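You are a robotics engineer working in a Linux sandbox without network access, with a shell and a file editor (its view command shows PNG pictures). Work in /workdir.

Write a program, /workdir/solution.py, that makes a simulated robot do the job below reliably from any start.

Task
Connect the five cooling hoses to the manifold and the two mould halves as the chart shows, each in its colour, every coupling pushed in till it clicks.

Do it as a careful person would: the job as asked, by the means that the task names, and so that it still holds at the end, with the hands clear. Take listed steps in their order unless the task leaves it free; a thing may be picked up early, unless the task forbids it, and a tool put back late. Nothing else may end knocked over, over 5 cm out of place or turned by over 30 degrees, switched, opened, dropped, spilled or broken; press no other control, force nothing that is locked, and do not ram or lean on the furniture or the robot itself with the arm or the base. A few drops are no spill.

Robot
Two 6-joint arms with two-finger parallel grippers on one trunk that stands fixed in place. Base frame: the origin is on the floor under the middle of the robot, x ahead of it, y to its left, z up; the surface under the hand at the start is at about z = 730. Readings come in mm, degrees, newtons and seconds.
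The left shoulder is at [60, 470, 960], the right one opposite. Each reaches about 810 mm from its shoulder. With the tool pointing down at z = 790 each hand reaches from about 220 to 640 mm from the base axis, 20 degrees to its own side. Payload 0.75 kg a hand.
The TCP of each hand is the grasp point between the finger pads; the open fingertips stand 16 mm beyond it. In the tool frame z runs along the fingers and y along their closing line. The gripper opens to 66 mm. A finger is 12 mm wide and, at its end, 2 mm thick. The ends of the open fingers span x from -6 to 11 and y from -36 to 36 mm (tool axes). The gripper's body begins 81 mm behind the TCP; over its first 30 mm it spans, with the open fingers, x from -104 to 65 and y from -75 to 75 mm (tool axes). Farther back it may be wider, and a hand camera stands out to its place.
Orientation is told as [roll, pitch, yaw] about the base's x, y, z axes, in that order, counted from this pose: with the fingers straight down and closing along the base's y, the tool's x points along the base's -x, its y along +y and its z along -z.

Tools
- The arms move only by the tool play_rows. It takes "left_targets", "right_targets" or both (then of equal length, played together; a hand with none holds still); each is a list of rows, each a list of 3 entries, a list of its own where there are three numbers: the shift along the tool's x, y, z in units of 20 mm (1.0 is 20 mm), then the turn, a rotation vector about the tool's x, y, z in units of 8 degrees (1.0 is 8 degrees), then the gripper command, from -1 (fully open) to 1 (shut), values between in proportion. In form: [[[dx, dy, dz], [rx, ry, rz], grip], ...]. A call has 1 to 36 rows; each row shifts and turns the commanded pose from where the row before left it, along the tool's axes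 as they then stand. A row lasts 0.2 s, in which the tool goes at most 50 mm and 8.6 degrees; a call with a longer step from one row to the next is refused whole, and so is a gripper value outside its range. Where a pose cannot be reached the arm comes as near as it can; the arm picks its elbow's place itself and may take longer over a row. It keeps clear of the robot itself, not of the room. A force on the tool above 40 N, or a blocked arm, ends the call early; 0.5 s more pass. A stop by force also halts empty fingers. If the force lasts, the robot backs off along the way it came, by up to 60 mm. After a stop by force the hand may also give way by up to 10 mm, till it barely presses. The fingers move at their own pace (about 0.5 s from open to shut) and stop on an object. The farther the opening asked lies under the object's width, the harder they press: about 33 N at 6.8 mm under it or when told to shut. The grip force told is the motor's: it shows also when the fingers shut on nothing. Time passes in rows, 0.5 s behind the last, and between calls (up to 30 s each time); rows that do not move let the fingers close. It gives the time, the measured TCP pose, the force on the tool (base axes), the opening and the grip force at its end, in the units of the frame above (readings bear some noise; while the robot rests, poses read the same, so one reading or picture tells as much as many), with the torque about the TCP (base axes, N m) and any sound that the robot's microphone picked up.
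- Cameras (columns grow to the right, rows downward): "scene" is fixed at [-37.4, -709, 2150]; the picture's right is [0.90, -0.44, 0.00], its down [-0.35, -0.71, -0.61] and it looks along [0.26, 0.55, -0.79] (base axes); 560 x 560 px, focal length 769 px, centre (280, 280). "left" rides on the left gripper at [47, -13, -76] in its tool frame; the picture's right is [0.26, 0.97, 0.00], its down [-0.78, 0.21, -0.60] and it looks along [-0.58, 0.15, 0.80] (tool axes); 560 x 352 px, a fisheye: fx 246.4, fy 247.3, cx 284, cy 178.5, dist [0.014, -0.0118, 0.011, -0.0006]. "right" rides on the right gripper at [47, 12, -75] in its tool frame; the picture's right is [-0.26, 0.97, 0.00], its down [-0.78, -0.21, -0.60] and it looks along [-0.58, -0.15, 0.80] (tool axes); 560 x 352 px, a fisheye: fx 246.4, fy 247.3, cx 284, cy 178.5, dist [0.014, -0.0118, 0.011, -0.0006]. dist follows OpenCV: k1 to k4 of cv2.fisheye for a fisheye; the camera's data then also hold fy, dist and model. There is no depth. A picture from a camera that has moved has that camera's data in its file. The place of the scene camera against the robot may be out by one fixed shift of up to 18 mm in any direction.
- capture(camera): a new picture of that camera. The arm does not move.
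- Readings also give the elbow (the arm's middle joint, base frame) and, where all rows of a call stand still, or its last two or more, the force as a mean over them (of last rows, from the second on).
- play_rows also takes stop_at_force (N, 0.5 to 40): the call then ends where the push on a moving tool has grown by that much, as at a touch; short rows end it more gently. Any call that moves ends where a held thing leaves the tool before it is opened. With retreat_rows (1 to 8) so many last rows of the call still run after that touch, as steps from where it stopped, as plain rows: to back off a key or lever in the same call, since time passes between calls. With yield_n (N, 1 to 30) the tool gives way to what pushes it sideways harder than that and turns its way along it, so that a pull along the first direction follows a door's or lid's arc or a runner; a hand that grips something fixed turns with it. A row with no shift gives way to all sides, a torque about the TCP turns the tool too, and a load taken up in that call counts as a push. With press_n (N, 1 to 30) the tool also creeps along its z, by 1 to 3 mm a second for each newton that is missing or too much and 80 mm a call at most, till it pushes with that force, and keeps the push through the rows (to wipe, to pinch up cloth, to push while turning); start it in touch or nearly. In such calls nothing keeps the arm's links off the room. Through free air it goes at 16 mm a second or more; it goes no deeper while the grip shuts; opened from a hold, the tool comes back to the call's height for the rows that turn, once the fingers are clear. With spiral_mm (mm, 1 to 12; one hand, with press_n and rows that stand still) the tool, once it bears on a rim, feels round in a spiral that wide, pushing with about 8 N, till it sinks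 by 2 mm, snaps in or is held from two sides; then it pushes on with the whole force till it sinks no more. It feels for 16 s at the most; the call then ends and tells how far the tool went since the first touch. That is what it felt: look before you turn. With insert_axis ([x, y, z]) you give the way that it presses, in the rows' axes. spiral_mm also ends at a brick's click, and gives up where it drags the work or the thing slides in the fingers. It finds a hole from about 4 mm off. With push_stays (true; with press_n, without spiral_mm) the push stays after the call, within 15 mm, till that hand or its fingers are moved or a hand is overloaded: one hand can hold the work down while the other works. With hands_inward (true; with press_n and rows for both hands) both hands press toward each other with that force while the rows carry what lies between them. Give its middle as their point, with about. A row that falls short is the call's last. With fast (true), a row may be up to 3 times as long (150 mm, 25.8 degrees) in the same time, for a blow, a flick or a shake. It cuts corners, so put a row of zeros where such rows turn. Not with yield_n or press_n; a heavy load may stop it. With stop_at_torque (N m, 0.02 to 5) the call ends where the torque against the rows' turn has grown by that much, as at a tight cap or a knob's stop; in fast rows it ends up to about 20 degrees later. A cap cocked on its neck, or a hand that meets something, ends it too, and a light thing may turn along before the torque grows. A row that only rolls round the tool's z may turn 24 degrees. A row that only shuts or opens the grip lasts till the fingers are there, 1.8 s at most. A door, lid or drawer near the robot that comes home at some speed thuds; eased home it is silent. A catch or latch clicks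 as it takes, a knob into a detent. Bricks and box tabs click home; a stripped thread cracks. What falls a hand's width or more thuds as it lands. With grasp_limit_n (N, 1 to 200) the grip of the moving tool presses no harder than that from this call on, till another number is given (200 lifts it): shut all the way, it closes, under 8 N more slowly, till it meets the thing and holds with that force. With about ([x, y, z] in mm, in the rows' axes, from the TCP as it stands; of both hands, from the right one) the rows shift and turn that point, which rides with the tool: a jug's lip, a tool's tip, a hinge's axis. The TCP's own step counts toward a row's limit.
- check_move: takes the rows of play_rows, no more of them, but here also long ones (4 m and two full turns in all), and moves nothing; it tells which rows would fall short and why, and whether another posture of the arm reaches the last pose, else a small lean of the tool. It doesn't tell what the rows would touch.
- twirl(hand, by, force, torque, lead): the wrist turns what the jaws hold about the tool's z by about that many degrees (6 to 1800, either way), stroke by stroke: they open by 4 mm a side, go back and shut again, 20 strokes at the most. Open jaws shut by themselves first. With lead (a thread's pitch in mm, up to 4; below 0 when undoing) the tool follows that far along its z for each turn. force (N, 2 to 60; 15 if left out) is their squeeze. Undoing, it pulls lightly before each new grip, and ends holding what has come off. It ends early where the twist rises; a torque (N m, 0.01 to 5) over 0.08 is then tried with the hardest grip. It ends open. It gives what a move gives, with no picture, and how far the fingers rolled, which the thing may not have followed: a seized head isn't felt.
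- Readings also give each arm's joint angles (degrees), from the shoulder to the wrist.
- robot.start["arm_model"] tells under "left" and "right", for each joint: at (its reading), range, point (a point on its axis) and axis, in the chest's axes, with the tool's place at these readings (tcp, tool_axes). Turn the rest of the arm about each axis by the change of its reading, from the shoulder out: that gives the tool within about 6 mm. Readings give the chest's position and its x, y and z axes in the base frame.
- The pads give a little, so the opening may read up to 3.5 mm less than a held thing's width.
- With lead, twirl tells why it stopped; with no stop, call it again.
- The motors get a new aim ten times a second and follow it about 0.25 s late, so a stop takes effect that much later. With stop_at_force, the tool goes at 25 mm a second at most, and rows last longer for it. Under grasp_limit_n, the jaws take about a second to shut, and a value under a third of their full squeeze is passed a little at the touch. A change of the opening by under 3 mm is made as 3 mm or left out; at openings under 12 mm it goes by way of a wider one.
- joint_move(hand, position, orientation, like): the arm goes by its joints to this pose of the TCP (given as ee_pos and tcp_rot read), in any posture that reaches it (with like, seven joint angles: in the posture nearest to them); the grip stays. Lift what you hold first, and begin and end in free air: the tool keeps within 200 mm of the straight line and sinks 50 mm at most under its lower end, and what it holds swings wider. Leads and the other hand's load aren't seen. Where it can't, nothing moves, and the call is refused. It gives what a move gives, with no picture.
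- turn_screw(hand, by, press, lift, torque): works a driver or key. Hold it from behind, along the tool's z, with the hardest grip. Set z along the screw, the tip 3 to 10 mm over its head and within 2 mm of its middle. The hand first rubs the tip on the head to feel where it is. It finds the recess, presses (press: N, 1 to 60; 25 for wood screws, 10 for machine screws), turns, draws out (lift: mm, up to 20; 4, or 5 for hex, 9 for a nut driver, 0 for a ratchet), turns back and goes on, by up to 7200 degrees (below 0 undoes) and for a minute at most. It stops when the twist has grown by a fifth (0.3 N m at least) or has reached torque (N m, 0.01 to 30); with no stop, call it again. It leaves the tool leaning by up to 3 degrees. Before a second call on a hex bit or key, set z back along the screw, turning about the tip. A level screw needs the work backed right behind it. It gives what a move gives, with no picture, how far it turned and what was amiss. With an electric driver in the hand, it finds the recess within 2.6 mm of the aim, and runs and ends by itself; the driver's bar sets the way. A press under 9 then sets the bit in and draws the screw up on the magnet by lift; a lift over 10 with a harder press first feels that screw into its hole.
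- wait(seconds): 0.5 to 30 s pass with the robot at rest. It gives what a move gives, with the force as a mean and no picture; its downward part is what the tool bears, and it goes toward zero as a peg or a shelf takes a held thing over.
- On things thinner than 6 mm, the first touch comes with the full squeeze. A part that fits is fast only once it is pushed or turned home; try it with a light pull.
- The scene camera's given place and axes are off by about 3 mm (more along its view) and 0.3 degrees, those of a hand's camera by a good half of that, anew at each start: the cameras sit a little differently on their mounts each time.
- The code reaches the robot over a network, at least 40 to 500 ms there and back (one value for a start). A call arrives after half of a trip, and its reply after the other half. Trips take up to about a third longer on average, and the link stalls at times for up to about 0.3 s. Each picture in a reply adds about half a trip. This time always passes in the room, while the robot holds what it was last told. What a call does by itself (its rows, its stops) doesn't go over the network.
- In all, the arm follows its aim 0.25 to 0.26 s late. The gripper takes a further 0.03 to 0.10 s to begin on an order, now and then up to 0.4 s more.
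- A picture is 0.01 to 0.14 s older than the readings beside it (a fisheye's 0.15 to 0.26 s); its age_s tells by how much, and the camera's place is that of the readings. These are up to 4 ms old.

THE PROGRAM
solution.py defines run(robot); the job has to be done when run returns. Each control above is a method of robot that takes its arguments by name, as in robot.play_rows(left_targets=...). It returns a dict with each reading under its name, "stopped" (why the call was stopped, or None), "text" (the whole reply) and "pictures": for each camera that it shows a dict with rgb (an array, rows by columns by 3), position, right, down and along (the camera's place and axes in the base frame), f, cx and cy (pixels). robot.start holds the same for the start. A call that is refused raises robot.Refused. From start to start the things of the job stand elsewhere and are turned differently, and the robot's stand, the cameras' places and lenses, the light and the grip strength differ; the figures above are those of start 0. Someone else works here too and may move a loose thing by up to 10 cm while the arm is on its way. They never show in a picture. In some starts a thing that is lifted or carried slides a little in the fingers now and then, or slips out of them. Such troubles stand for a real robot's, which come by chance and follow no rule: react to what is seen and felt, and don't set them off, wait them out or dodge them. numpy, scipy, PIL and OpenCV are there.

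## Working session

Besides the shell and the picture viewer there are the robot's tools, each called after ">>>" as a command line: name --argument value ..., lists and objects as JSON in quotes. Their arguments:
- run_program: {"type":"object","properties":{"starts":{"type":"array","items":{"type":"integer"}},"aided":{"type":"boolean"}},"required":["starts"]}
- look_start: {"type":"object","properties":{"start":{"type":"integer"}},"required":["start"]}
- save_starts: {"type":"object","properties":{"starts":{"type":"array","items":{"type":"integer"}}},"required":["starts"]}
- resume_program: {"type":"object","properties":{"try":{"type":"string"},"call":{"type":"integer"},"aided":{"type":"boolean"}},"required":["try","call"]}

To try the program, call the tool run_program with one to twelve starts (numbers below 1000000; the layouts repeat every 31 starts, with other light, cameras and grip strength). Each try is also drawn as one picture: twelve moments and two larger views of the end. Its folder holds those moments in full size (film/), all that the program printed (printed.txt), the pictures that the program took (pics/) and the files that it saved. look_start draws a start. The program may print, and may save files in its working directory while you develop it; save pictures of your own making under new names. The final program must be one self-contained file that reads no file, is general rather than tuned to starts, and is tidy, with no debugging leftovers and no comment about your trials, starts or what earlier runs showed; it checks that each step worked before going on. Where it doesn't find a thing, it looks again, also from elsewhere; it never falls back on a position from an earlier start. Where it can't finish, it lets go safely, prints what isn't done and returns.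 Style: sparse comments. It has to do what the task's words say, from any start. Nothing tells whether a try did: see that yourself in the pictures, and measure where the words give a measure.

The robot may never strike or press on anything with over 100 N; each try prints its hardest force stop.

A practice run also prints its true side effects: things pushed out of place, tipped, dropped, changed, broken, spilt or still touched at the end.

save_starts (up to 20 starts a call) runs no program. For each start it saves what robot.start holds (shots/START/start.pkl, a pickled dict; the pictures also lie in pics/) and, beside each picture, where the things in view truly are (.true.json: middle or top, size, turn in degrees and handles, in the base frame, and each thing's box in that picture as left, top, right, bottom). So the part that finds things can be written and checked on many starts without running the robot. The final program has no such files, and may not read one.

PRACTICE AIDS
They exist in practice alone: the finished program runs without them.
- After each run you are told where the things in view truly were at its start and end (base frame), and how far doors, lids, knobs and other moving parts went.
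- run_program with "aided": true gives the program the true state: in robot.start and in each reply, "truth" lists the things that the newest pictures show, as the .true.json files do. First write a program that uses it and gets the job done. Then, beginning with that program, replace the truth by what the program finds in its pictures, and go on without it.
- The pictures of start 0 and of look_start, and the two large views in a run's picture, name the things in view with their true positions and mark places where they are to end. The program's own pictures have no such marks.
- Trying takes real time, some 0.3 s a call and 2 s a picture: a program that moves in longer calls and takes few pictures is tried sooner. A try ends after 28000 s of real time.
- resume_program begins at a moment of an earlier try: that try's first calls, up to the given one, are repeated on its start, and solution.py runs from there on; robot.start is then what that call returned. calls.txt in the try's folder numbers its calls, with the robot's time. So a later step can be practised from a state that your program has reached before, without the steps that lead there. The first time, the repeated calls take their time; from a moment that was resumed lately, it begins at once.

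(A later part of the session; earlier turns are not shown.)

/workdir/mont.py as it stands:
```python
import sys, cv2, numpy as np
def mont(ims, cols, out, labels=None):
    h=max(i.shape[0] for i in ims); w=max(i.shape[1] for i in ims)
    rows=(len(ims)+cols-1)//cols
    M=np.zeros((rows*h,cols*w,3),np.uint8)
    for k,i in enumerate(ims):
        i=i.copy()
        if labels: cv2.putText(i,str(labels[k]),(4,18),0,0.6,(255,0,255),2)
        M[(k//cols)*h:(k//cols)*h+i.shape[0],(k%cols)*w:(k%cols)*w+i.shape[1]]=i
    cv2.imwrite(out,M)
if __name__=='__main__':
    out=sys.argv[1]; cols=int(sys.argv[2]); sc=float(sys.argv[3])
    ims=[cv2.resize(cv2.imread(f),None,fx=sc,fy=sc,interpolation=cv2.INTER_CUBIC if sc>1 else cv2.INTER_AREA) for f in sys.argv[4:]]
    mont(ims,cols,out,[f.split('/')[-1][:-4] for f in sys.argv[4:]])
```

```bash
cd /workdir && cat src/f_plan.py src/g_act.py src/h_job.py
```

```text
# ---------------------------------------------------------------- planning grasps

def box_points(low, high, spacing=16):
    return np.array(list(product(*[np.linspace(a, b, int((b - a) / spacing) + 2) for a, b in zip(low, high)])))


FINE_FINGER = np.array([np.interp(np.arange(-FINGER_TIP, 78, 6), -FINGER[:, 0], column) for column in FINGER.T]).T
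HAND_BODY = np.vstack([box_points((-24, -75, -79), (24, 75, -78)), box_points((-33, -75, -101), (33, 75, -100)),
                       box_points((42, -30, -95), (66, 30, -65)), box_points((-104, -35, -91), (-60, 35, -90))])


def hand_points(opening):
    return np.vstack([finger_points(opening, FINE_FINGER)[:, :, [0, 1, 4, 5, 8, 9]].reshape(-1, 3), HAND_BODY])


def room_clearance(arm, pose, points):
    """How far the hand's points keep from all that is fixed, less a margin that grows toward the wrist."""
    p, R = tool_frame(pose)
    places = points @ R.T + p
    distances = [block_distance(places), box_distance(arm.calibration.to_base(places, R)[0], *ROBOT_STAND)]
    distances += [box_distance(places, *box) for box in KEEP_OUT]
    return (np.min(distances, 0) - .05 * norm(points - HELD_POINT)).min()


def feasible(arm, poses, opening):
    """Whether the hand can follow the poses without a limit, a wrist flip or a knock."""
    q = arm.joints(poses[0])
    path = np.array([q] + arm.path(poses[1:], poses[0], q))
    if not all(map(arm.chain.within_limits, path)) or np.abs(np.diff(path, axis=0)).max() > np.radians(30):
        return False
    points = hand_points(opening)
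    return all(arm.spare_reach(pose) > 10 and room_clearance(arm, pose, points) > 1
               for a, b in zip(poses, poses[1:]) for pose in np.linspace(a, b, 4))


def backed_off(pose, distance):
    return moved(pose, -distance * tool_frame(pose)[1][:, 2])


def at_height(pose, height):
    return np.r_[pose[:2], height, pose[3:]]


def hose_balls(hoses, held=None, around=None):
    """Middles and radii of balls that fill the hoses, but for the stretch of one that is to be grasped."""
    balls = [np.zeros((0, 4))]
    for hose in hoses:
        line = ndi.zoom(hose.line, (3, 1), order=1)
        own = [np.c_[line, np.full(len(line), HOSE_RADIUS)]]
        own += [np.c_[end.at(np.arange(-20, 21, 5)), [5, 5, 7, 8, 8, 8, 7, 4, 4]] for end in hose.ends]
        own = np.vstack(own)
        balls.append(own[norm(own[:, :3] - around) > 40] if hose is held else own)
    return np.vstack(balls)


def ball_clearance(pose, opening, balls):
    """How far the balls keep from the space that the finger ends sweep."""
    p, R = tool_frame(pose)
    x, y, z = ((balls[:, :3] - p) @ R).T
    outside = np.c_[np.abs(x) - 6 - .3 * np.clip(FINGER_TIP - z, 0, 40), np.abs(y) - opening / 2 - 2, z - FINGER_TIP]
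    return np.min(norm(np.maximum(outside, 0)) + np.minimum(outside.max(1), 0) - balls[:, 3], initial=30)


@dataclass(eq=False)
class Grasp:
    """A way to take a coupling or, with no coupling given, a stretch of hose."""
    arm: Arm
    middle: np.ndarray
    axis: np.ndarray
    pitch: float
    roll: float
    opening: float
    coupling: Coupling = None
    cost: float = 0.
    turns: int = 0

    @property
    def radius(self):
        return SLEEVE_RADIUS if self.coupling else HOSE_RADIUS

    def pose(self):
        """The pose in which the shut fingers just reach what the thing lies on."""
        pose = np.r_[self.middle, yaw_of(self.axis) + 360 * self.turns, self.pitch + rise_of(self.axis), self.roll]
        p, R = tool_frame(pose)
        lowest = (finger_points(2 * self.radius, FINGER[:1]) @ R[2] + p[2]).min()
        floor = self.middle[2] - self.radius
        return backed_off(pose, ((floor if floor > 5 else 0) - lowest) / -R[2, 2])

    def way_in(self):
        pose = self.pose()
        return [at_height(backed_off(pose, 55), TRAVEL_HEIGHT), backed_off(pose, 55), pose]

    def way_out(self, height=CARRY_HEIGHT):
        pose = self.pose()
        lifted = backed_off(pose, 30)
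        return [lifted, np.r_[min(lifted[0], -85), lifted[1], max(height, lifted[2]), pose[3], self.pitch, 0]]

    def moved_to(self, coupling):
        way = np.sign(self.axis @ self.coupling.axis)
        grasp = replace(self, middle=coupling.at((self.middle - self.coupling.centre) @ self.coupling.axis),
                        axis=way * coupling.axis, coupling=coupling)
        return grasp.turned_near(self.pose()[3])

    def turned_near(self, yaw):
        return replace(self, turns=round((yaw - yaw_of(self.axis)) / 360))


def rated_grasps(arms, middle, axis, coupling, balls, pitches, rolls, failures):
    """Grasps at one place that keep clear of the room and the other hoses, each with a cost."""
    balls = balls[norm(balls[:, :3] - middle) < 80]
    for pitch, roll in product(pitches, rolls) if arms else ():
        grasp = Grasp(arms[0], middle, axis, pitch, roll, 0, coupling)
        pose, rated = grasp.pose(), []
        for play in (7, 4.5, 2.5):
            opening = 2 * (grasp.radius + play)
            hoses = ball_clearance(pose, opening, balls)
            room = room_clearance(arms[0], pose, hand_points(opening)) if hoses > -2 else 0
            if room > 1:
                rated.append((8 / play + 6 * ramp(hoses, 5, -2) ** 2 + 4 * ramp(room, 7, 1) ** 2, opening))
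        for arm in arms if rated else ():
            cost, opening = min(rated)
            cost += (roll / 11) ** 2 + 3 * ramp(arm.spare_reach(pose), 70, 10)
            cost += sum(2 + 2 * (old.arm is arm) + (old.roll == roll) for old in failures if norm(old.middle - middle) < 20)
            if arm.spare_reach(pose) > 10:
                yield replace(grasp, arm=arm, opening=opening, cost=cost)


def plugging_pose(arm, socket, pitch):
    """The pose at a socket, rolled about its axis to spare the arm's reach and keep the wrist bent, and its cost."""
    def strain(pose):
        bend = np.degrees(abs(arm.joints(moved(pose, -30 * AHEAD))[4]))
        return 8 * ramp(arm.spare_reach(pose), 120, 10) ** 2 + 3 * ramp(bend, 20, 0) + (pose[5] / 25) ** 2
    pose = min((np.r_[SOCKETS[socket] - 17 * AHEAD, 0, pitch, roll] for roll in range(-32, 33, 8)), key=strain)
    return pose, strain(pose)


def way_to_socket(grasp, socket):
    """Poses from the grasp to the socket. The hand turns early, so that the hose bows away from the mould."""
    lifted, high = grasp.way_out()
    seated = plugging_pose(grasp.arm, socket, grasp.pitch)[0]
    front = at_height(moved(seated, -55 * AHEAD), CARRY_HEIGHT)
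    midway = high + (front - high) * [.4, .4, .4, .65, .4, .4]
    return [lifted, high, midway, front, seated]


def plan_plugging(arms, hoses, hose, end, socket, failures):
    """The best grasp with which a coupling can be carried into a socket, or None."""
    balls = hose_balls(hoses, hose, end.centre)
    first = hose.ends[0].socket
    usual_yaw = 70 * np.sign(SOCKETS[socket][1] - SOCKETS[first][1]) if first else 0
    pitches, grasps = (20, 26, 33), []
    strains = {(arm, pitch): plugging_pose(arm, socket, pitch) for arm in arms for pitch in pitches}
    able = [arm for arm in arms if arm.spare_reach(strains[arm, pitches[-1]][0]) > 15]
    for along in (-4, -8, 0):
        for grasp in rated_grasps(able, end.at(along), end.axis, end, balls, pitches, (0, 7, -7, 14, -14, 20, -20), failures):
            grasp.cost += abs(along + 4) / 3 + (grasp.pitch - 20) / 5 + strains[grasp.arm, grasp.pitch][1]
            if grasp.cost < 18:
                grasps.append(grasp.turned_near(usual_yaw))
    for grasp in sorted(grasps, key=lambda grasp: grasp.cost)[:40]:
        if feasible(grasp.arm, grasp.way_in() + way_to_socket(grasp, socket), 16):
            return grasp
    return None
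# ---------------------------------------------------------------- handling a coupling

def pick(rig, grasp):
    """Looks at the thing from close by, lowers the fingers round it and shuts them. Gives the grasp as made."""
    arm = grasp.arm
    above, hover, _ = grasp.way_in()
    arm.grip = 1 - grasp.opening / 33
    rig.swing({arm: above, rig.other(arm): PARKED[rig.other(arm).side]})
    rig.move(arm, hover, rest=2)
    for distance in (24, 24) if grasp.coupling else ():
        guess = grasp.coupling
        if guess.centre[2] < 15:
            guess = replace(guess, centre=np.r_[guess.centre[:2], SLEEVE_RADIUS])
        seen = CouplingFit([rig.look(arm).mind_blocks()], guess).solve([5, 5, 2], [8, 4])
        pr('hover', seen.centre, seen.centre - grasp.coupling.centre, '%.0f %.0f m %.2f' % (yaw_of(seen.axis), rise_of(seen.axis), seen.match))
        if seen.match < .4 or not seen.is_near(grasp.coupling, 14, 20):
            raise Setback('the coupling is not where it was')
        grasp = grasp.moved_to(seen)
        rig.move(arm, backed_off(grasp.pose(), distance), rest=2)
    pose = grasp.pose()
    rig.settle(arm, backed_off(pose, 22))
    for distance, allowed in ((8, 4.5), (-2, 6.5 + abs(grasp.roll) / 8)):
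        goal = backed_off(pose, distance)
        rig.move(arm, goal, free=False, pace=5)
        pr('down', (arm.pose() - goal), STATE['reply'][arm.side + '_contact_force'])
        if arm.pose()[2] > goal[2] + allowed:
            raise Setback('the fingers came down on something')
    rig.jaws(arm, 0 if grasp.coupling else 4)
    pr('shut', arm.opening, arm.pose() - pose)
    if not -3.6 < arm.opening - 2 * grasp.radius < 1:
        raise Setback('the fingers did not shut on it')
    return grasp


class Plugging:
    """Brings the coupling in a hand into a socket by sight and pushes it home."""
    NUDGES = ((0, 0), (0, 0), (0, 2.5), (0, -2.5), (2.5, 0), (-2.5, 0), (0, 4.5), (0, -4.5))

    def __init__(self, rig, grasp, socket):
        self.rig, self.arm, self.socket, self.grasp = rig, grasp.arm, socket, grasp
        self.way = way_to_socket(grasp, socket)
        p, R = tool_frame(grasp.pose())
        self.held = replace(grasp.coupling, centre=(grasp.coupling.centre - p) @ R, axis=grasp.coupling.axis @ R)
        self.tip_error = np.zeros(3)

    def tip(self):
        p, R = tool_frame(self.arm.pose())
        return p + R @ (self.held.at(HALF_COUPLING) + self.tip_error) - SOCKETS[self.socket]

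    def pose_for(self, *tip):
        """The hand's pose with the coupling along the socket's axis and its tip so far from the mouth."""
        R = tool_frame(self.way[-1])[1]
        R = rot(cross(R @ self.held.axis, AHEAD)) @ R
        return pose_of(SOCKETS[self.socket] + tip - R @ (self.held.at(HALF_COUPLING) + self.tip_error), R)

    def look(self):
        """Sees how the coupling sits in the fingers. Tells whether the socket was seen too."""
        if self.arm.opening < 11:
            raise Setback('the coupling slipped out')
        view = self.rig.look(self.arm).mind_blocks()
        p, R = view.tool
        guess = replace(self.held, centre=p + R @ self.held.centre, axis=R @ self.held.axis)
        seen = CouplingFit([view], guess, blur=.6, between_fingers=True).solve([4, 1.5, 1.5], [2, 3], R)
        self.held = replace(seen, centre=(seen.centre - p) @ R, axis=seen.axis @ R)
        pr('held', self.held.centre, 'tip', self.held.at(24), 'ang', np.degrees([np.arcsin(self.held.axis[1]), np.arcsin(self.held.axis[2])]), 'm %.2f' % seen.match, view.sockets, 'now', self.tip())
        if seen.match < .2:
            raise Setback('the coupling is not seen in the fingers')
        return self.socket in view.sockets

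    def line_up(self):
        for n, tip in enumerate(((-24, 0, -4), (-16, 0, -7), (-24, 0, -9), (-30, 5, -2), (-20, -5, -8))):
            self.rig.move(self.arm, self.pose_for(*tip), rest=2)
            if self.look() and n:
                break
        else:
            raise Setback('the socket is not seen')
        seated = self.pose_for(HALF_COUPLING - SEATED, 0, 0)
        if room_clearance(self.arm, seated, hand_points(15)) < 0:
            raise Setback('the coupling sits too deep in the fingers')

    def push(self, across):
        """Pushes by steps till the coupling clicks. Tells whether it found the mouth."""
        rig, arm = self.rig, self.arm
        rig.move(arm, self.pose_for(-8, *across))
        for depth in (-6, -4.5, -3.5):
            rig.move(arm, self.pose_for(depth, *across))
            pr('near', self.tip())
            if depth > -6 and norm(self.tip()[1:] - across) < .7:
                break
        rig.clicked = False
        rig.move(arm, self.pose_for(3, *across), free=False, pace=2)
        pr('touch', self.tip(), STATE['reply'][arm.side + '_contact_force'])
        for force in (3, 6, 10, 14, 18, 22, 26, 30, 33):
            rig.move(arm, self.pose_for(self.tip()[0] + 1, *across), free=False, force=force * AHEAD)
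            pr('push', force, self.tip(), STATE['reply'][arm.side + '_contact_force'])
            if rig.clicked or force >= 14 and self.tip()[0] < 4:
                break
        return self.tip()[0] >= 4 or rig.clicked

    def holds(self):
        """Eases the push and tries the coupling with a light pull."""
        pose = self.pose_for(*self.tip())
        self.rig.move(self.arm, pose, free=False)
        depth = self.tip()[0]
        self.rig.move(self.arm, moved(pose, -AHEAD), free=False, force=-4 * AHEAD)
        pulled = self.tip()[0]
        pr('pull', depth, self.tip(), STATE['reply'][self.arm.side + '_contact_force'])
        self.rig.move(self.arm, self.arm.pose(), free=False)
        return pulled > depth - 2.5 and (self.rig.clicked or pulled > 9)

    def run(self):
        self.rig.move(self.arm, *self.way[:-1], pace=12)
        for across in self.NUDGES:
            self.line_up()
            if self.push(across):
                if self.holds():
                    return
            else:
                # The tip met the face, which tells how far from the camera it truly is.
                sight = unit(self.held.at(HALF_COUPLING) - self.arm.camera)
                self.tip_error -= sight * np.clip(self.tip()[0] - 1, -4, 4) / (tool_frame(self.arm.pose())[1] @ sight)[0]
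            self.rig.move(self.arm, self.pose_for(-10, 0, 0), pace=4)
        raise Setback('the coupling does not go in')


def let_go(rig, arm, opening=27):
    """Opens the fingers and draws the hand up out of the hoses."""
    rig.jaws(arm, max(opening, arm.opening))
    clear = backed_off(arm.pose(), 45)
    rig.move(arm, clear, at_height(clear, max(clear[2], TRAVEL_HEIGHT)), pace=14)
# ---------------------------------------------------------------- the job

class Job:
    def __init__(self, robot):
        self.rig = Rig(robot)
        self.plugged = set()
        self.hoses = []
        self.failures = []

    def find_mould(self):
        """Looks for the manifold's rings from several places, then shows the sockets to both hands."""
        rig = self.rig
        left, right = rig.arms
        for x, y, pitch in ((350, 220, 5), (300, 100, 5), (400, 320, 5), (280, 200, 25), (420, 120, 20), (300, 380, 20), (400, 20, 10)):
            rig.swing({left: np.array([x, y, 210, 0, pitch, 0.]), right: np.array([330, -300, 210, 0, 5, 0.])})
            rig.look(left)
            if rig.calibration.found:
                break
        else:
            raise Setback('the mould is not found')
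        self.tour(SURVEY_STOPS[::-1])

    def tour(self, stops):
        views = []
        for arm in self.rig.arms:
            arm.grip = -1.
        for stop in stops:
            self.rig.swing(dict(zip(self.rig.arms, stop)))
            views += [self.rig.look(arm) for arm in self.rig.arms]
        return views

    def survey(self):
        survey = Survey([view.mind_blocks() for view in self.tour(SURVEY_STOPS)])
        self.hoses = [hose for colour in COLOURS for hose in survey.hoses(colour, self.plugged, self.hoses)]
        return survey

    def sockets_for(self, hose):
        """Each loose end of a hose with its socket, in the order that keeps the hose drawn out."""
        links = [sockets for colour, *sockets in CHART if colour == hose.colour]
        first = hose.ends[0].socket
        if first:
            return [(end, next(b if a == first else a for a, b in links if first in (a, b))) for end in hose.loose_ends()]
        links = [sockets for sockets in links if not self.plugged & set(sockets)]
        mates = [other for other in self.hoses if other.colour == hose.colour and other is not hose and not other.ends[0].socket]
        sockets = links[-any(other.line[:, 1].mean() > hose.line[:, 1].mean() for other in mates)]
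        ends = sorted(hose.ends, key=lambda end: -end.centre[1])
        return sorted(zip(ends, sockets), key=lambda pair: -max(norm(end.centre - SOCKETS[pair[1]]) for end in ends if end is not pair[0]))

    def next_plugging(self):
        begun = [hose for hose in self.hoses if hose.ends[0].socket and len(hose.ends) - len(hose.loose_ends()) == 1]
        options = []
        for hose in begun or self.hoses:
            if len(hose.ends) == 2 and hose.loose_ends() and (hose.sure or not begun):
                pairs = self.sockets_for(hose)
                grasps = [plan_plugging(self.rig.arms, self.hoses, hose, *pair, self.failures) for pair in pairs]
                pr('  option', hose.colour, [(p[1], g and (g.arm.side, round(float(g.cost), 1))) for p, g in zip(pairs, grasps)])
                for n, grasp in enumerate(grasps):
                    if grasp:
                        cost = grasp.cost + 4 * n + 3 * (None in grasps) + 3 * (not hose.sure) - hose.line[:, 0].mean() / 40
                        options.append((cost, grasp, pairs[n][1]))
        return min(options, key=lambda option: option[0])[1:] if options else None

    def plug(self, grasp, socket):
        self.failures.append(grasp)
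        Plugging(self.rig, pick(self.rig, grasp), socket).run()
        self.failures.pop()
        self.plugged.add(socket)
        let_go(self.rig, grasp.arm)
```

```bash
cd /workdir && cat src/y_log.py src/z_t1.py src/z_t2.py dev.py
```

```text
# ---- development only
import pickle, sys, time, traceback, copy
np.set_printoptions(linewidth=200, suppress=True, precision=1)
LOG = []; OUT = []; STATE = {}; RESUME = None
def pr(*a):
    if not OUT: OUT.append(open('out.txt', 'w'))
    print(STATE.get('n', 0), *a, file=OUT[0], flush=True)
class Spy:
    def __init__(s, robot):
        s.r = robot; s.start = RESUME['start'] if RESUME else robot.start; s.Refused = robot.Refused
        STATE['n'] = RESUME['base'] if RESUME else 0
        LOG.append(('start', {}, s.start, dict(base=STATE['n'], cal=RESUME and RESUME['cal'])))
    def __getattr__(s, name):
        def f(**k):
            o = getattr(s.r, name)(**k); STATE['n'] += 1
            job = STATE['job']; rig = job.rig
            if 'truth' in o and name == 'capture': STATE['truth'] = o['truth']
            o2 = dict(o); o2.pop('text', None)
            if name == 'capture':
                o2['pictures'] = {c: {**d, 'rgb': cv2.imencode('.png', d['rgb'])[1]} for c, d in o['pictures'].items()}
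            elif o['stopped'] or o.get('heard'): pr('   **', o['stopped'], o.get('heard'))
            STATE['reply'] = o if name != 'capture' else STATE.get('reply')
            LOG.append((name, k if name == 'capture' else {n: len(v) if isinstance(v, list) else v for n, v in k.items()}, o2,
                        dict(tag=STATE.get('tag'), cal=copy.deepcopy({n: v for n, v in vars(rig.calibration).items() if n != 'chains'}), job=dict(plugged=copy.copy(job.plugged)),
                             arms={a.side: dict(lean=a.lean, goal=a.goal, aim=a.aim, sag=a.sag, grip=a.grip, camera=a.camera) for a in rig.arms})))
            if STATE['n'] % 100 == 0: save()
            return o
        return f
def save(): pickle.dump(LOG, open('log.pkl', 'wb'))
def begin(robot):
    job = STATE['job'] = Job(Spy(robot))
    if RESUME:
        vars(job.rig.calibration).update(copy.deepcopy(RESUME['cal'])); vars(job).update(RESUME['job'] or {})
        for a in job.rig.arms: vars(a).update(RESUME['arms'][a.side])
    return job
def truth_near(p):
    cal = STATE['job'].rig.calibration
    T = [((np.array(t['centre']) - cal.x[:3]) @ rot(UP * cal.x[3]), t['tilt'], t['centre']) for t in STATE.get('truth') or [] if t['name'].endswith('coupling')]
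    return min(T, key=lambda t: norm(t[0] - p)) if T else None
def run(robot):
    job = Job(Spy(robot)); rig = STATE['rig'] = job.rig
    try:
        job.find_mould()
        for n in range(4):
            STATE['tag'] = 'survey%d' % n
            t = time.process_time(); sv = job.survey(); pr('survey', sv.margins, time.process_time() - t)
            for h in job.hoses: pr('  ', h.colour, h.sure, *['%s %.0f m%.2f' % (e.socket or e.centre, yaw_of(e.axis), e.match) for e in h.ends])
            t = time.process_time(); plan = job.next_plugging()
            if not plan: break
            g, s = plan; pr('PLUG', g.coupling.colour, s, g.arm.side, g.pose(), g.opening, time.process_time() - t)
            STATE['tag'] = 'plug%d' % n
            job.plug(g, s)
    except Exception: pr(traceback.format_exc())
    finally: save()
def run(robot):
    job = begin(robot); rig = job.rig; arm = rig.arms[0]
    F = lambda: (STATE['reply']['left_contact_force'], arm.opening)
    def see(): rig.look(arm); pr('  truth', truth_near(arm.pose()[:3]), arm.pose())
    try:
        see()
        pose = arm.pose()
        rig.move(arm, pose, free=False); pr('eased', arm.pose(), F()); pose = arm.pose()
        rig.jaws(arm, 23); pr('open', arm.pose(), F()); see()
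        goal = moved(pose, [-19, 0, -3])
        rig.move(arm, goal, pace=6); rig.settle(arm, goal); see()
        rig.jaws(arm, 0); pr('shut', arm.pose(), F()); see()
        rig.clicked = False
        for force in (4, 10, 16, 20, 24, 28, 31, 34):
            goal[0] = arm.pose()[0] + 1
            rig.move(arm, goal, free=False, force=force * AHEAD); pr(force, arm.pose(), F())
            if rig.clicked: break
        see()
        rig.move(arm, arm.pose(), free=False)
        for force in (4, 8):
            rig.move(arm, moved(arm.pose(), -AHEAD), free=False, force=-force * AHEAD); pr('pull', force, arm.pose(), F())
        rig.move(arm, arm.pose(), free=False)
        let_go(rig, arm, 24); see()
    except Exception: pr(traceback.format_exc())
    finally: save()
import glob,pickle,sys,time
for f in sorted(glob.glob('/workdir/src/[a-w]_*.py')): exec(compile(open(f).read(),f,'exec'))
from mont import mont
np.set_printoptions(linewidth=200,suppress=True,precision=1)
def told(o,h): return np.array(o[h+'_ee_pos']),Rotation.from_euler('xyz',o[h+'_tcp_rot'],degrees=True).as_matrix()@TOOL_DOWN
def old_views(run):
    L=pickle.load(open(run+'/log.pkl','rb')); st=L[0][2]
    K={h:Chain(st['arm_model'][h],np.array(st['chest position'])) for h in SIDES}; cal=Calibration(K); out=[]
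    for e in L:
        n,k,o=e[:3]
        if n!='capture': last=o; continue
        h=k['camera']
        if h=='scene': continue
        q=K[h].ik(*told(last,h),np.radians(np.array(last[h+'_joint angles'])[JOINTS]))
        v=View(o['pictures'][h],told(last,h),last[h+'_gripper_width']); v.rgb=o['pictures'][h]['rgb']; v.side=h; v.q=q; v.truth=o.get('truth')
        v.before=cal.place(v,h,q).project(cal.RINGS)
        v.seen=cal.observe(v,h,q); out.append(v)
    return cal,out
def overlay(v):
    im=v.rgb[...,::-1].copy(); cs,_=cv2.findContours(v.free.astype(np.uint8),cv2.RETR_LIST,cv2.CHAIN_APPROX_NONE); cv2.drawContours(im,cs,-1,(0,255,0),1)
    for m,s,p in v.rings(): cv2.circle(im,tuple(np.int32(m+.5)),int(s/2+3),dict(grey=(255,255,255),red=(0,0,255),blue=(255,0,0))[p],1)
    for n,u in zip(SOCKETS,v.project(Calibration.RINGS)): cv2.circle(im,tuple(np.int32(u+.5)),1,(0,255,0) if n in v.seen else (255,0,255),-1)
    return im
def mapim(v):
    return np.clip(v.maps@np.array([[0,0,255],[255,60,0],[0,255,255]],np.float32),0,255).astype(np.uint8)
def load(run):
    L=pickle.load(open((run if '/' in run else 'runs/'+run)+'/log.pkl','rb'))
    for n,k,o,m in L:
        if n=='capture':
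            for d in o['pictures'].values(): d['rgb']=cv2.imdecode(d['rgb'],1)
    return L
def views(run,upto=10**9):
    L=load(run); st=L[0][2]
    cal=Calibration({h:Chain(st['arm_model'][h],np.array(st['chest position'])) for h in SIDES}); arms={h:Arm(h,cal,st) for h in SIDES}; out=[]
    base=L[0][3].get('base',0)
    if L[0][3].get('cal'): vars(cal).update(L[0][3]['cal'])
    for i,(n,k,o,m) in enumerate(L[:upto]):
        if n!='capture':
            for a in arms.values(): a.read(o)
            continue
        a=arms[k['camera']]; d=o['pictures'][a.side]
        v=View(d,a.told,a.opening); v.rgb=d['rgb']; v.side=a.side; v.q=a.q; v.truth=o.get('truth'); v.call=i+base; v.meta=m; v.tag=m['tag']; v.lean=m['arms'][a.side]['lean']
        v.before=cal.place(v,a.side,a.q).project(cal.RINGS); v.sockets=v.seen=cal.observe(v,a.side,a.q); out.append(v)
    return cal,out
def topview(sv,hoses=(),k=3):
    g=np.moveaxis(np.maximum(sv.grid[...,0],.0),0,-1)
    im=np.clip(g@np.array([[0,0,255],[255,60,0],[0,255,255]],np.float32),0,255).astype(np.uint8)
    im=cv2.resize(im[::-1,::-1],None,fx=k,fy=k)
    px=lambda p: np.int32((np.array(sv.SHAPE[:2])-.5-(p[...,:2]-sv.LOW[:2])/3)*k)[...,::-1]
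    for h in hoses:
        col=dict(red=(180,180,255),blue=(255,220,150),yellow=(255,255,255))[h.colour]
        cv2.polylines(im,[px(h.line)],False,col,1)
        for a in h.ends: cv2.arrowedLine(im,tuple(px(a.at(-24))),tuple(px(a.at(24))),(255,0,255),1)
    return im
def pr(*a): print(*a)
```

View /workdir/runs/013_start1/film.png

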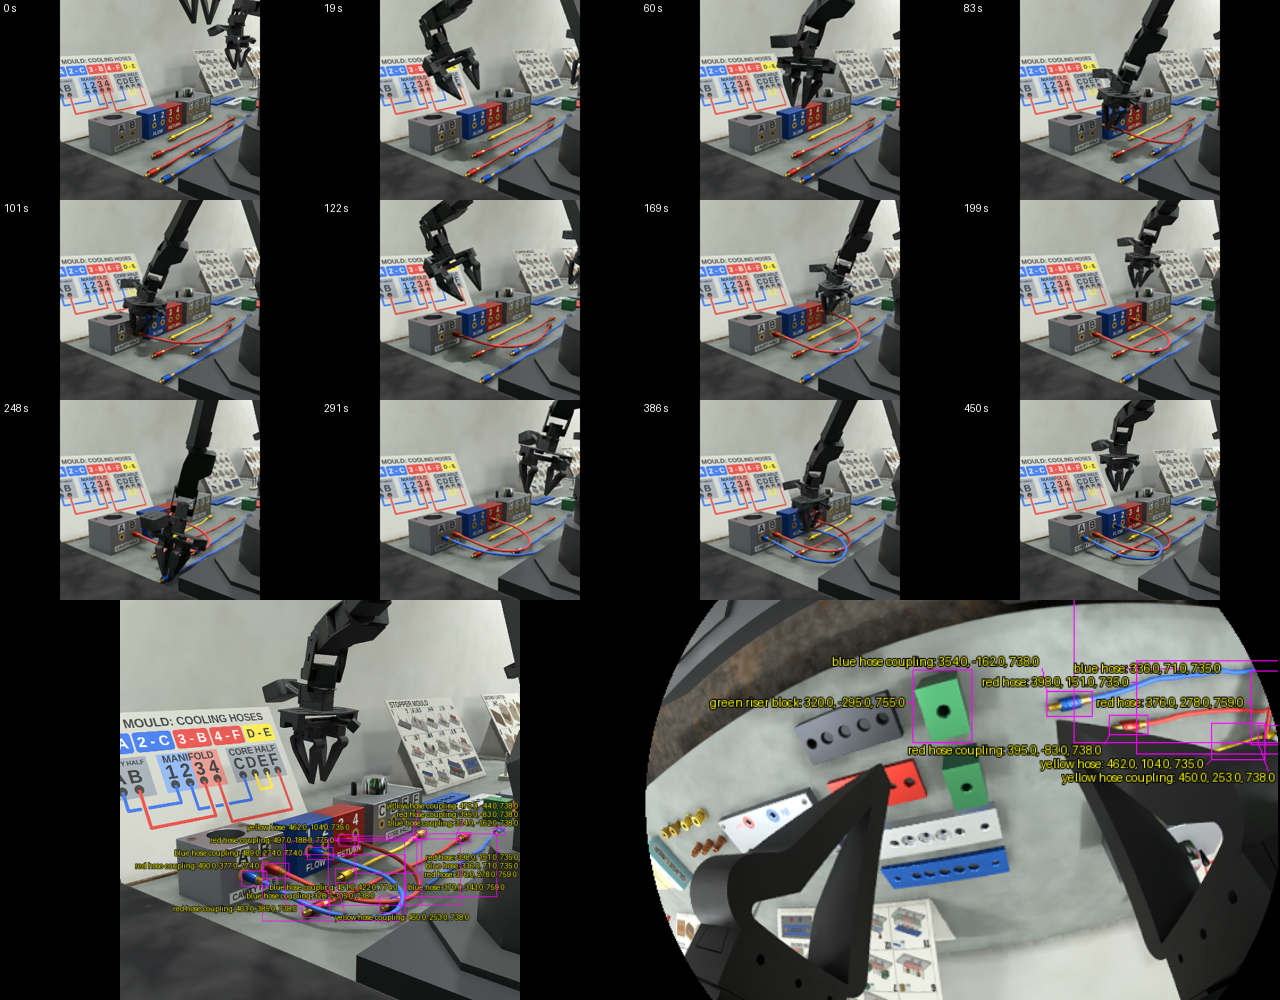

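```bash
cd /workdir && head -150 runs/013_start7/out.txt; cat t2.py; cat mont.py
```

```text
26 survey {'red': [23, 61, 62], 'blue': [27, 55, 66], 'yellow': [8, 44, 45]} 14.551815993999998
26    red True [-36.4 -15.8  11.5] 89 m1.06
26    red True [-118.7   -4.    12.2] 88 m1.06 [-132.3 -468.9    9.5] -93 m1.05
26    blue True [-188.2   15.4   12.5] 91 m1.05
26    blue True [-226.4  -18.4   11.7] 90 m1.04 [-217.6 -483.8    4.7] -89 m0.68
26    yellow True [-85.2 -74.3  12.3] 88 m1.06 [ -90.8 -372.2   10.6] -91 m1.00
26   option red [('B', ('left', 1.1)), ('3', ('left', 3.3))]
26   option blue [('C', ('right', 3.7)), ('2', ('left', 1.1))]
26   option yellow [('E', ('left', 8.5)), ('D', ('left', 5.1))]
26 PLUG red B left [-118.8   -5.9    6.8   87.6   20.8    0. ] 30.0 2.5169788540000013
29 hover [-115.3   -2.3    7.5] [ 3.4  1.6 -4.7] 87 -1 m 1.06
31 hover [-115.7   -2.9    7.3] [-0.4 -0.5 -0.1] 87 -2 m 1.06
35 down [ 1.1 -1.2  1.3 -0.3 -0.3 -0.2] [0.3, -1.6, 2.8]
36 down [ 1.1 -2.9  5.5 -0.3 -0.2 -0.3] [-3.3, -1.8, 15.4]
37 shut 14.3 [ 1.4 -2.1  3.7 -0.1 -0.1 -0.4]
40 held [-3.8  0.2 12.3] tip [-26.6   0.5  19.9] ang [ 0.9 18.3] m 1.05 ['B', '2', '3'] now [-21.5   0.3  -3.2]
42 held [-4.6  0.2 12.9] tip [-27.4   0.7  20.2] ang [ 1.2 17.8] m 1.05 ['B', '2', '3'] now [-14.4   0.8  -7.4]
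44 near [-5.3  0.6  0.1]
45 near [-4.4  0.5  1.3]
46 near [-3.8 -1.6  0.4]
47 touch [ 0.7  0.3 -0.5] [-9.5, 2.2, 3.8]
48 push 3 [ 2.   0.3 -0.2] [-5.1, 1.3, 2.1]
49 push 6 [ 2.8  0.4 -0.2] [-10.4, 0.7, 0.8]
50 push 10 [ 3.   0.3 -0.1] [-13.7, 2.9, -1.3]
51 push 14 [6.6 0.6 1.1] [-17.3, 1.7, -0.2]
52 push 18 [8.3 0.6 0.9] [-25.8, 4.7, 2.1]
53 push 22 [8.7 0.3 0.7] [-29.3, 3.4, 3.6]
54    ** None snap
54 push 26 [12.4  0.   1.3] [-26.3, 0.6, 0.1]
56 pull 12.32791690686745 [12.1  0.9  1.2] [-2.7, 2.3, 4.1]
71 survey {'red': [38, 75, 78], 'blue': [9, 48, 49], 'yellow': [2, 46, 46]} 16.603670014
71    red True B 0 m1.00 [-155.1 -407.     9.6] -82 m1.06
71    red True [ -31.6 -481.7    8.8] -89 m1.06 [-34.5 -16.4  11.7] 91 m0.96
71    blue True [-225.7  -18.3   11.7] 90 m1.06 [-218.5 -482.4    7.8] -90 m1.06
71    blue True [-186.9   15.7   11.5] 90 m1.06 [-178.  -448.3    8.1] -90 m1.05
71    yellow True [ -88.9 -370.9    9.3] -91 m1.06 [-83.3 -76.1  11.5] 89 m1.06
71   option red [('3', ('left', 2.2))]
71 PLUG red 3 left [-155.5 -404.1    6.8  -81.8   20.9    0. ] 25.0 0.40924740599999865
74 hover [-154.7 -407.7    7.6] [ 0.3 -0.7 -2. ] -82 -1 m 1.06
76 hover [-153.3 -408.7    7.6] [ 1.4 -1.  -0. ] -82 -1 m 1.06
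79 down [ 1.1  1.5  0.4 -0.1 -0.2 -0.1] [-4.1, 7.3, 2.0]
80 down [ 3.1  1.7  5.2  0.1 -0.2 -0.1] [-8.6, 13.9, 10.8]
81 shut 14.5 [ 5.  -0.9  3.7  0.3  0.3  0.4]
84 held [-1.5  0.6 12.7] tip [-24.2   0.3  20.6] ang [-0.5 19.3] m 0.94 ['C', '3', 'D'] now [-27.1  -0.2  -4.1]
86 held [-2.4  0.4 13.5] tip [-25.3  -0.   20.6] ang [-1.1 17.1] m 1.02 ['D', 'C'] now [-13.8   0.3  -6.6]
88 held [-2.9  0.4 14.5] tip [-25.8  -0.1  21.6] ang [-1.3 17.3] m 0.62 ['C', '3', 'D'] now [-23.6   0.3 -11.7]
90 near [-6.2 -2.   0.7]
91 near [-3.1  0.8  0.9]
92 near [-4.1  1.3 -0.8]
93 touch [ 1.5 -0.8 -0.1] [-7.7, 5.6, 2.8]
94 push 3 [ 2.2 -0.8  0.2] [-0.4, -3.1, -2.5]
95 push 6 [ 3.  -1.1  0.3] [-10.9, 4.7, 0.3]
96 push 10 [ 5.7 -1.1  0.2] [-9.9, 3.4, -2.5]
97 push 14 [ 7.7 -1.4  0.3] [-17.7, 5.9, -2.3]
98 push 18 [ 8.6 -1.4  0.3] [-22.2, 5.7, -1.1]
99 push 22 [ 9.5 -1.7  0. ] [-26.9, 7.8, -1.1]
100 push 26 [11.9 -2.1  0.9] [-20.0, -0.6, -9.0]
101    ** None snap
101 push 30 [14.4 -2.6  1.2] [-32.2, 7.4, -2.5]
103 pull 14.30752923692667 [14.2 -0.2  0.1] [6.0, -2.1, 0.7]
118 survey {'red': [0, 45, 46], 'blue': [11, 56, 56], 'yellow': [1, 45, 45]} 13.832546735000001
118    red True B 0 m1.00 3 0 m1.00
118    red True [ -32.1 -482.2    9. ] -89 m1.06 [-35.  -17.1  12.5] 91 m1.06
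118    blue True [-226.   -18.6   12. ] 90 m1.06 [-218.4 -482.9    8.3] -90 m1.06
118    blue True [-188.9   15.3   12.1] 90 m1.06 [-179.3 -448.7    8.8] -89 m1.05
118    yellow True [-83.4 -75.3  11.2] 88 m1.06 [ -89.  -371.1    9.8] -91 m1.06
118   option red [('F', ('right', 5.8)), ('4', None)]
118   option blue [('C', ('right', 3.6)), ('2', ('left', 1.1))]
118   option blue [('A', ('left', 1.1)), ('1', ('left', 1.5))]
118   option yellow [('E', ('left', 8.6)), ('D', ('left', 5.6))]
118 PLUG blue A left [-188.9   13.2    6.7   89.8   20.     0. ] 30.0 2.7996025659999972
121 hover [-186.4   17.9    7. ] [ 2.5  2.6 -5.1] 90 0 m 1.06
123 hover [-186.5   18.     6.9] [-0.1  0.1 -0.1] 90 -0 m 1.06
126 down [-0.2 -0.5 -0.4 -0.3 -0.2  0.2] [0.2, -0.4, 3.0]
127 down [ 0.2 -3.4  5.3 -0.3 -0.1 -0.1] [-4.6, -3.9, 23.2]
128    ** stopped in row 1 (left hand): the force on the tool passed its limit at 40 N (the readings are from after the stop); the commanded pose is now the measured one None
128 Traceback (most recent call last):
  File "solution.py", line 1235, in run
    job.plug(g, s)
    ~~~~~~~~^^^^^^
  File "solution.py", line 1194, in plug
    Plugging(self.rig, pick(self.rig, grasp), socket).run()
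                       ~~~~^^^^^^^^^^^^^^^^^
  File "solution.py", line 1027, in pick
    rig.jaws(arm, 0 if grasp.coupling else 4)
    ~~~~~~~~^^^^^^^^^^^^^^^^^^^^^^^^^^^^^^^^^
  File "solution.py", line 569, in jaws
    self._send({arm: arm.still(1)})
    ~~~~~~~~~~^^^^^^^^^^^^^^^^^^^^^
  File "solution.py", line 546, in _send
    raise Setback(stopped)
<run_path>.Setback: stopped in row 1 (left hand): the force on the tool passed its limit at 40 N (the readings are from after the stop); the commanded pose is now the measured one

exec(open('dev.py').read())
cal,V=views('013_start1')
S=[v.mind_blocks() for v in V if v.tag=='survey3']
sv=Survey(S); H=[]
for c in COLOURS:
    H+=sv.hoses(c,set('AB3'),[])
    for b,p,f,m2 in sv.tried:
        F=CouplingFit(S,f,blur=1.5); F.match(f.centre,f.axis)
        print(c,'%.2f'%b,f.centre,'%.0f %.0f'%(yaw_of(f.axis),rise_of(f.axis)),'m %.2f %.2f'%(f.match,m2),np.int32(np.array(F.shares)*100))
for h in H[:1]: print(h.line[::4])
im=np.vstack([np.hstack([overlay(S[i])[:260] for i in (0,2)]),np.hstack([overlay(S[i])[:260] for i in (4,6)])])
mont([im,topview(sv,H)],1,'v/a.png')
for r in ('013_start1','013_start7'):
  cal,V=views(r)
  for v in V:
    p,R=v.tool
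    if v.tag and v.tag.startswith('plug') and p[0]>-80:
        t=min([t for t in v.truth if t['name'].endswith('coupling')],key=lambda t:norm(np.array(t['centre'])-cal.x[:3]-p))
        c=(np.array(t['centre'])-cal.x[:3])@rot(UP*cal.x[3]); col=t['name'].split()[0]
        ax=np.array([-np.cos(.34),0,np.sin(.34)]); g=Coupling(col,p+R@(np.array([0,0,13.7])+4*ax),R@ax)
        F=CouplingFit([v.mind_blocks()],g,blur=.6,between_fingers=True)
        o=[]
        for sp,tp in (([2,1.5,.25],[1,.3]),([2,1.5,1],[2,2])):
            f=F.solve(sp,tp,R); a=f.axis@R; o+=[(f.centre-p)@R,np.degrees(np.arcsin(a[1:])),'%.2f'%f.match]
        print(v.call,(c-p)@R,*o)
import sys, cv2, numpy as np
def mont(ims, cols, out, labels=None):
    h=max(i.shape[0] for i in ims); w=max(i.shape[1] for i in ims)
    rows=(len(ims)+cols-1)//cols
    M=np.zeros((rows*h,cols*w,3),np.uint8)
    for k,i in enumerate(ims):
        i=i.copy()
        if labels: cv2.putText(i,str(labels[k]),(4,18),0,0.6,(255,0,255),2)
        M[(k//cols)*h:(k//cols)*h+i.shape[0],(k%cols)*w:(k%cols)*w+i.shape[1]]=i
    cv2.imwrite(out,M)
if __name__=='__main__':
    out=sys.argv[1]; cols=int(sys.argv[2]); sc=float(sys.argv[3])
    ims=[cv2.resize(cv2.imread(f),None,fx=sc,fy=sc,interpolation=cv2.INTER_CUBIC if sc>1 else cv2.INTER_AREA) for f in sys.argv[4:]]
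    mont(ims,cols,out,[f.split('/')[-1][:-4] for f in sys.argv[4:]])
```

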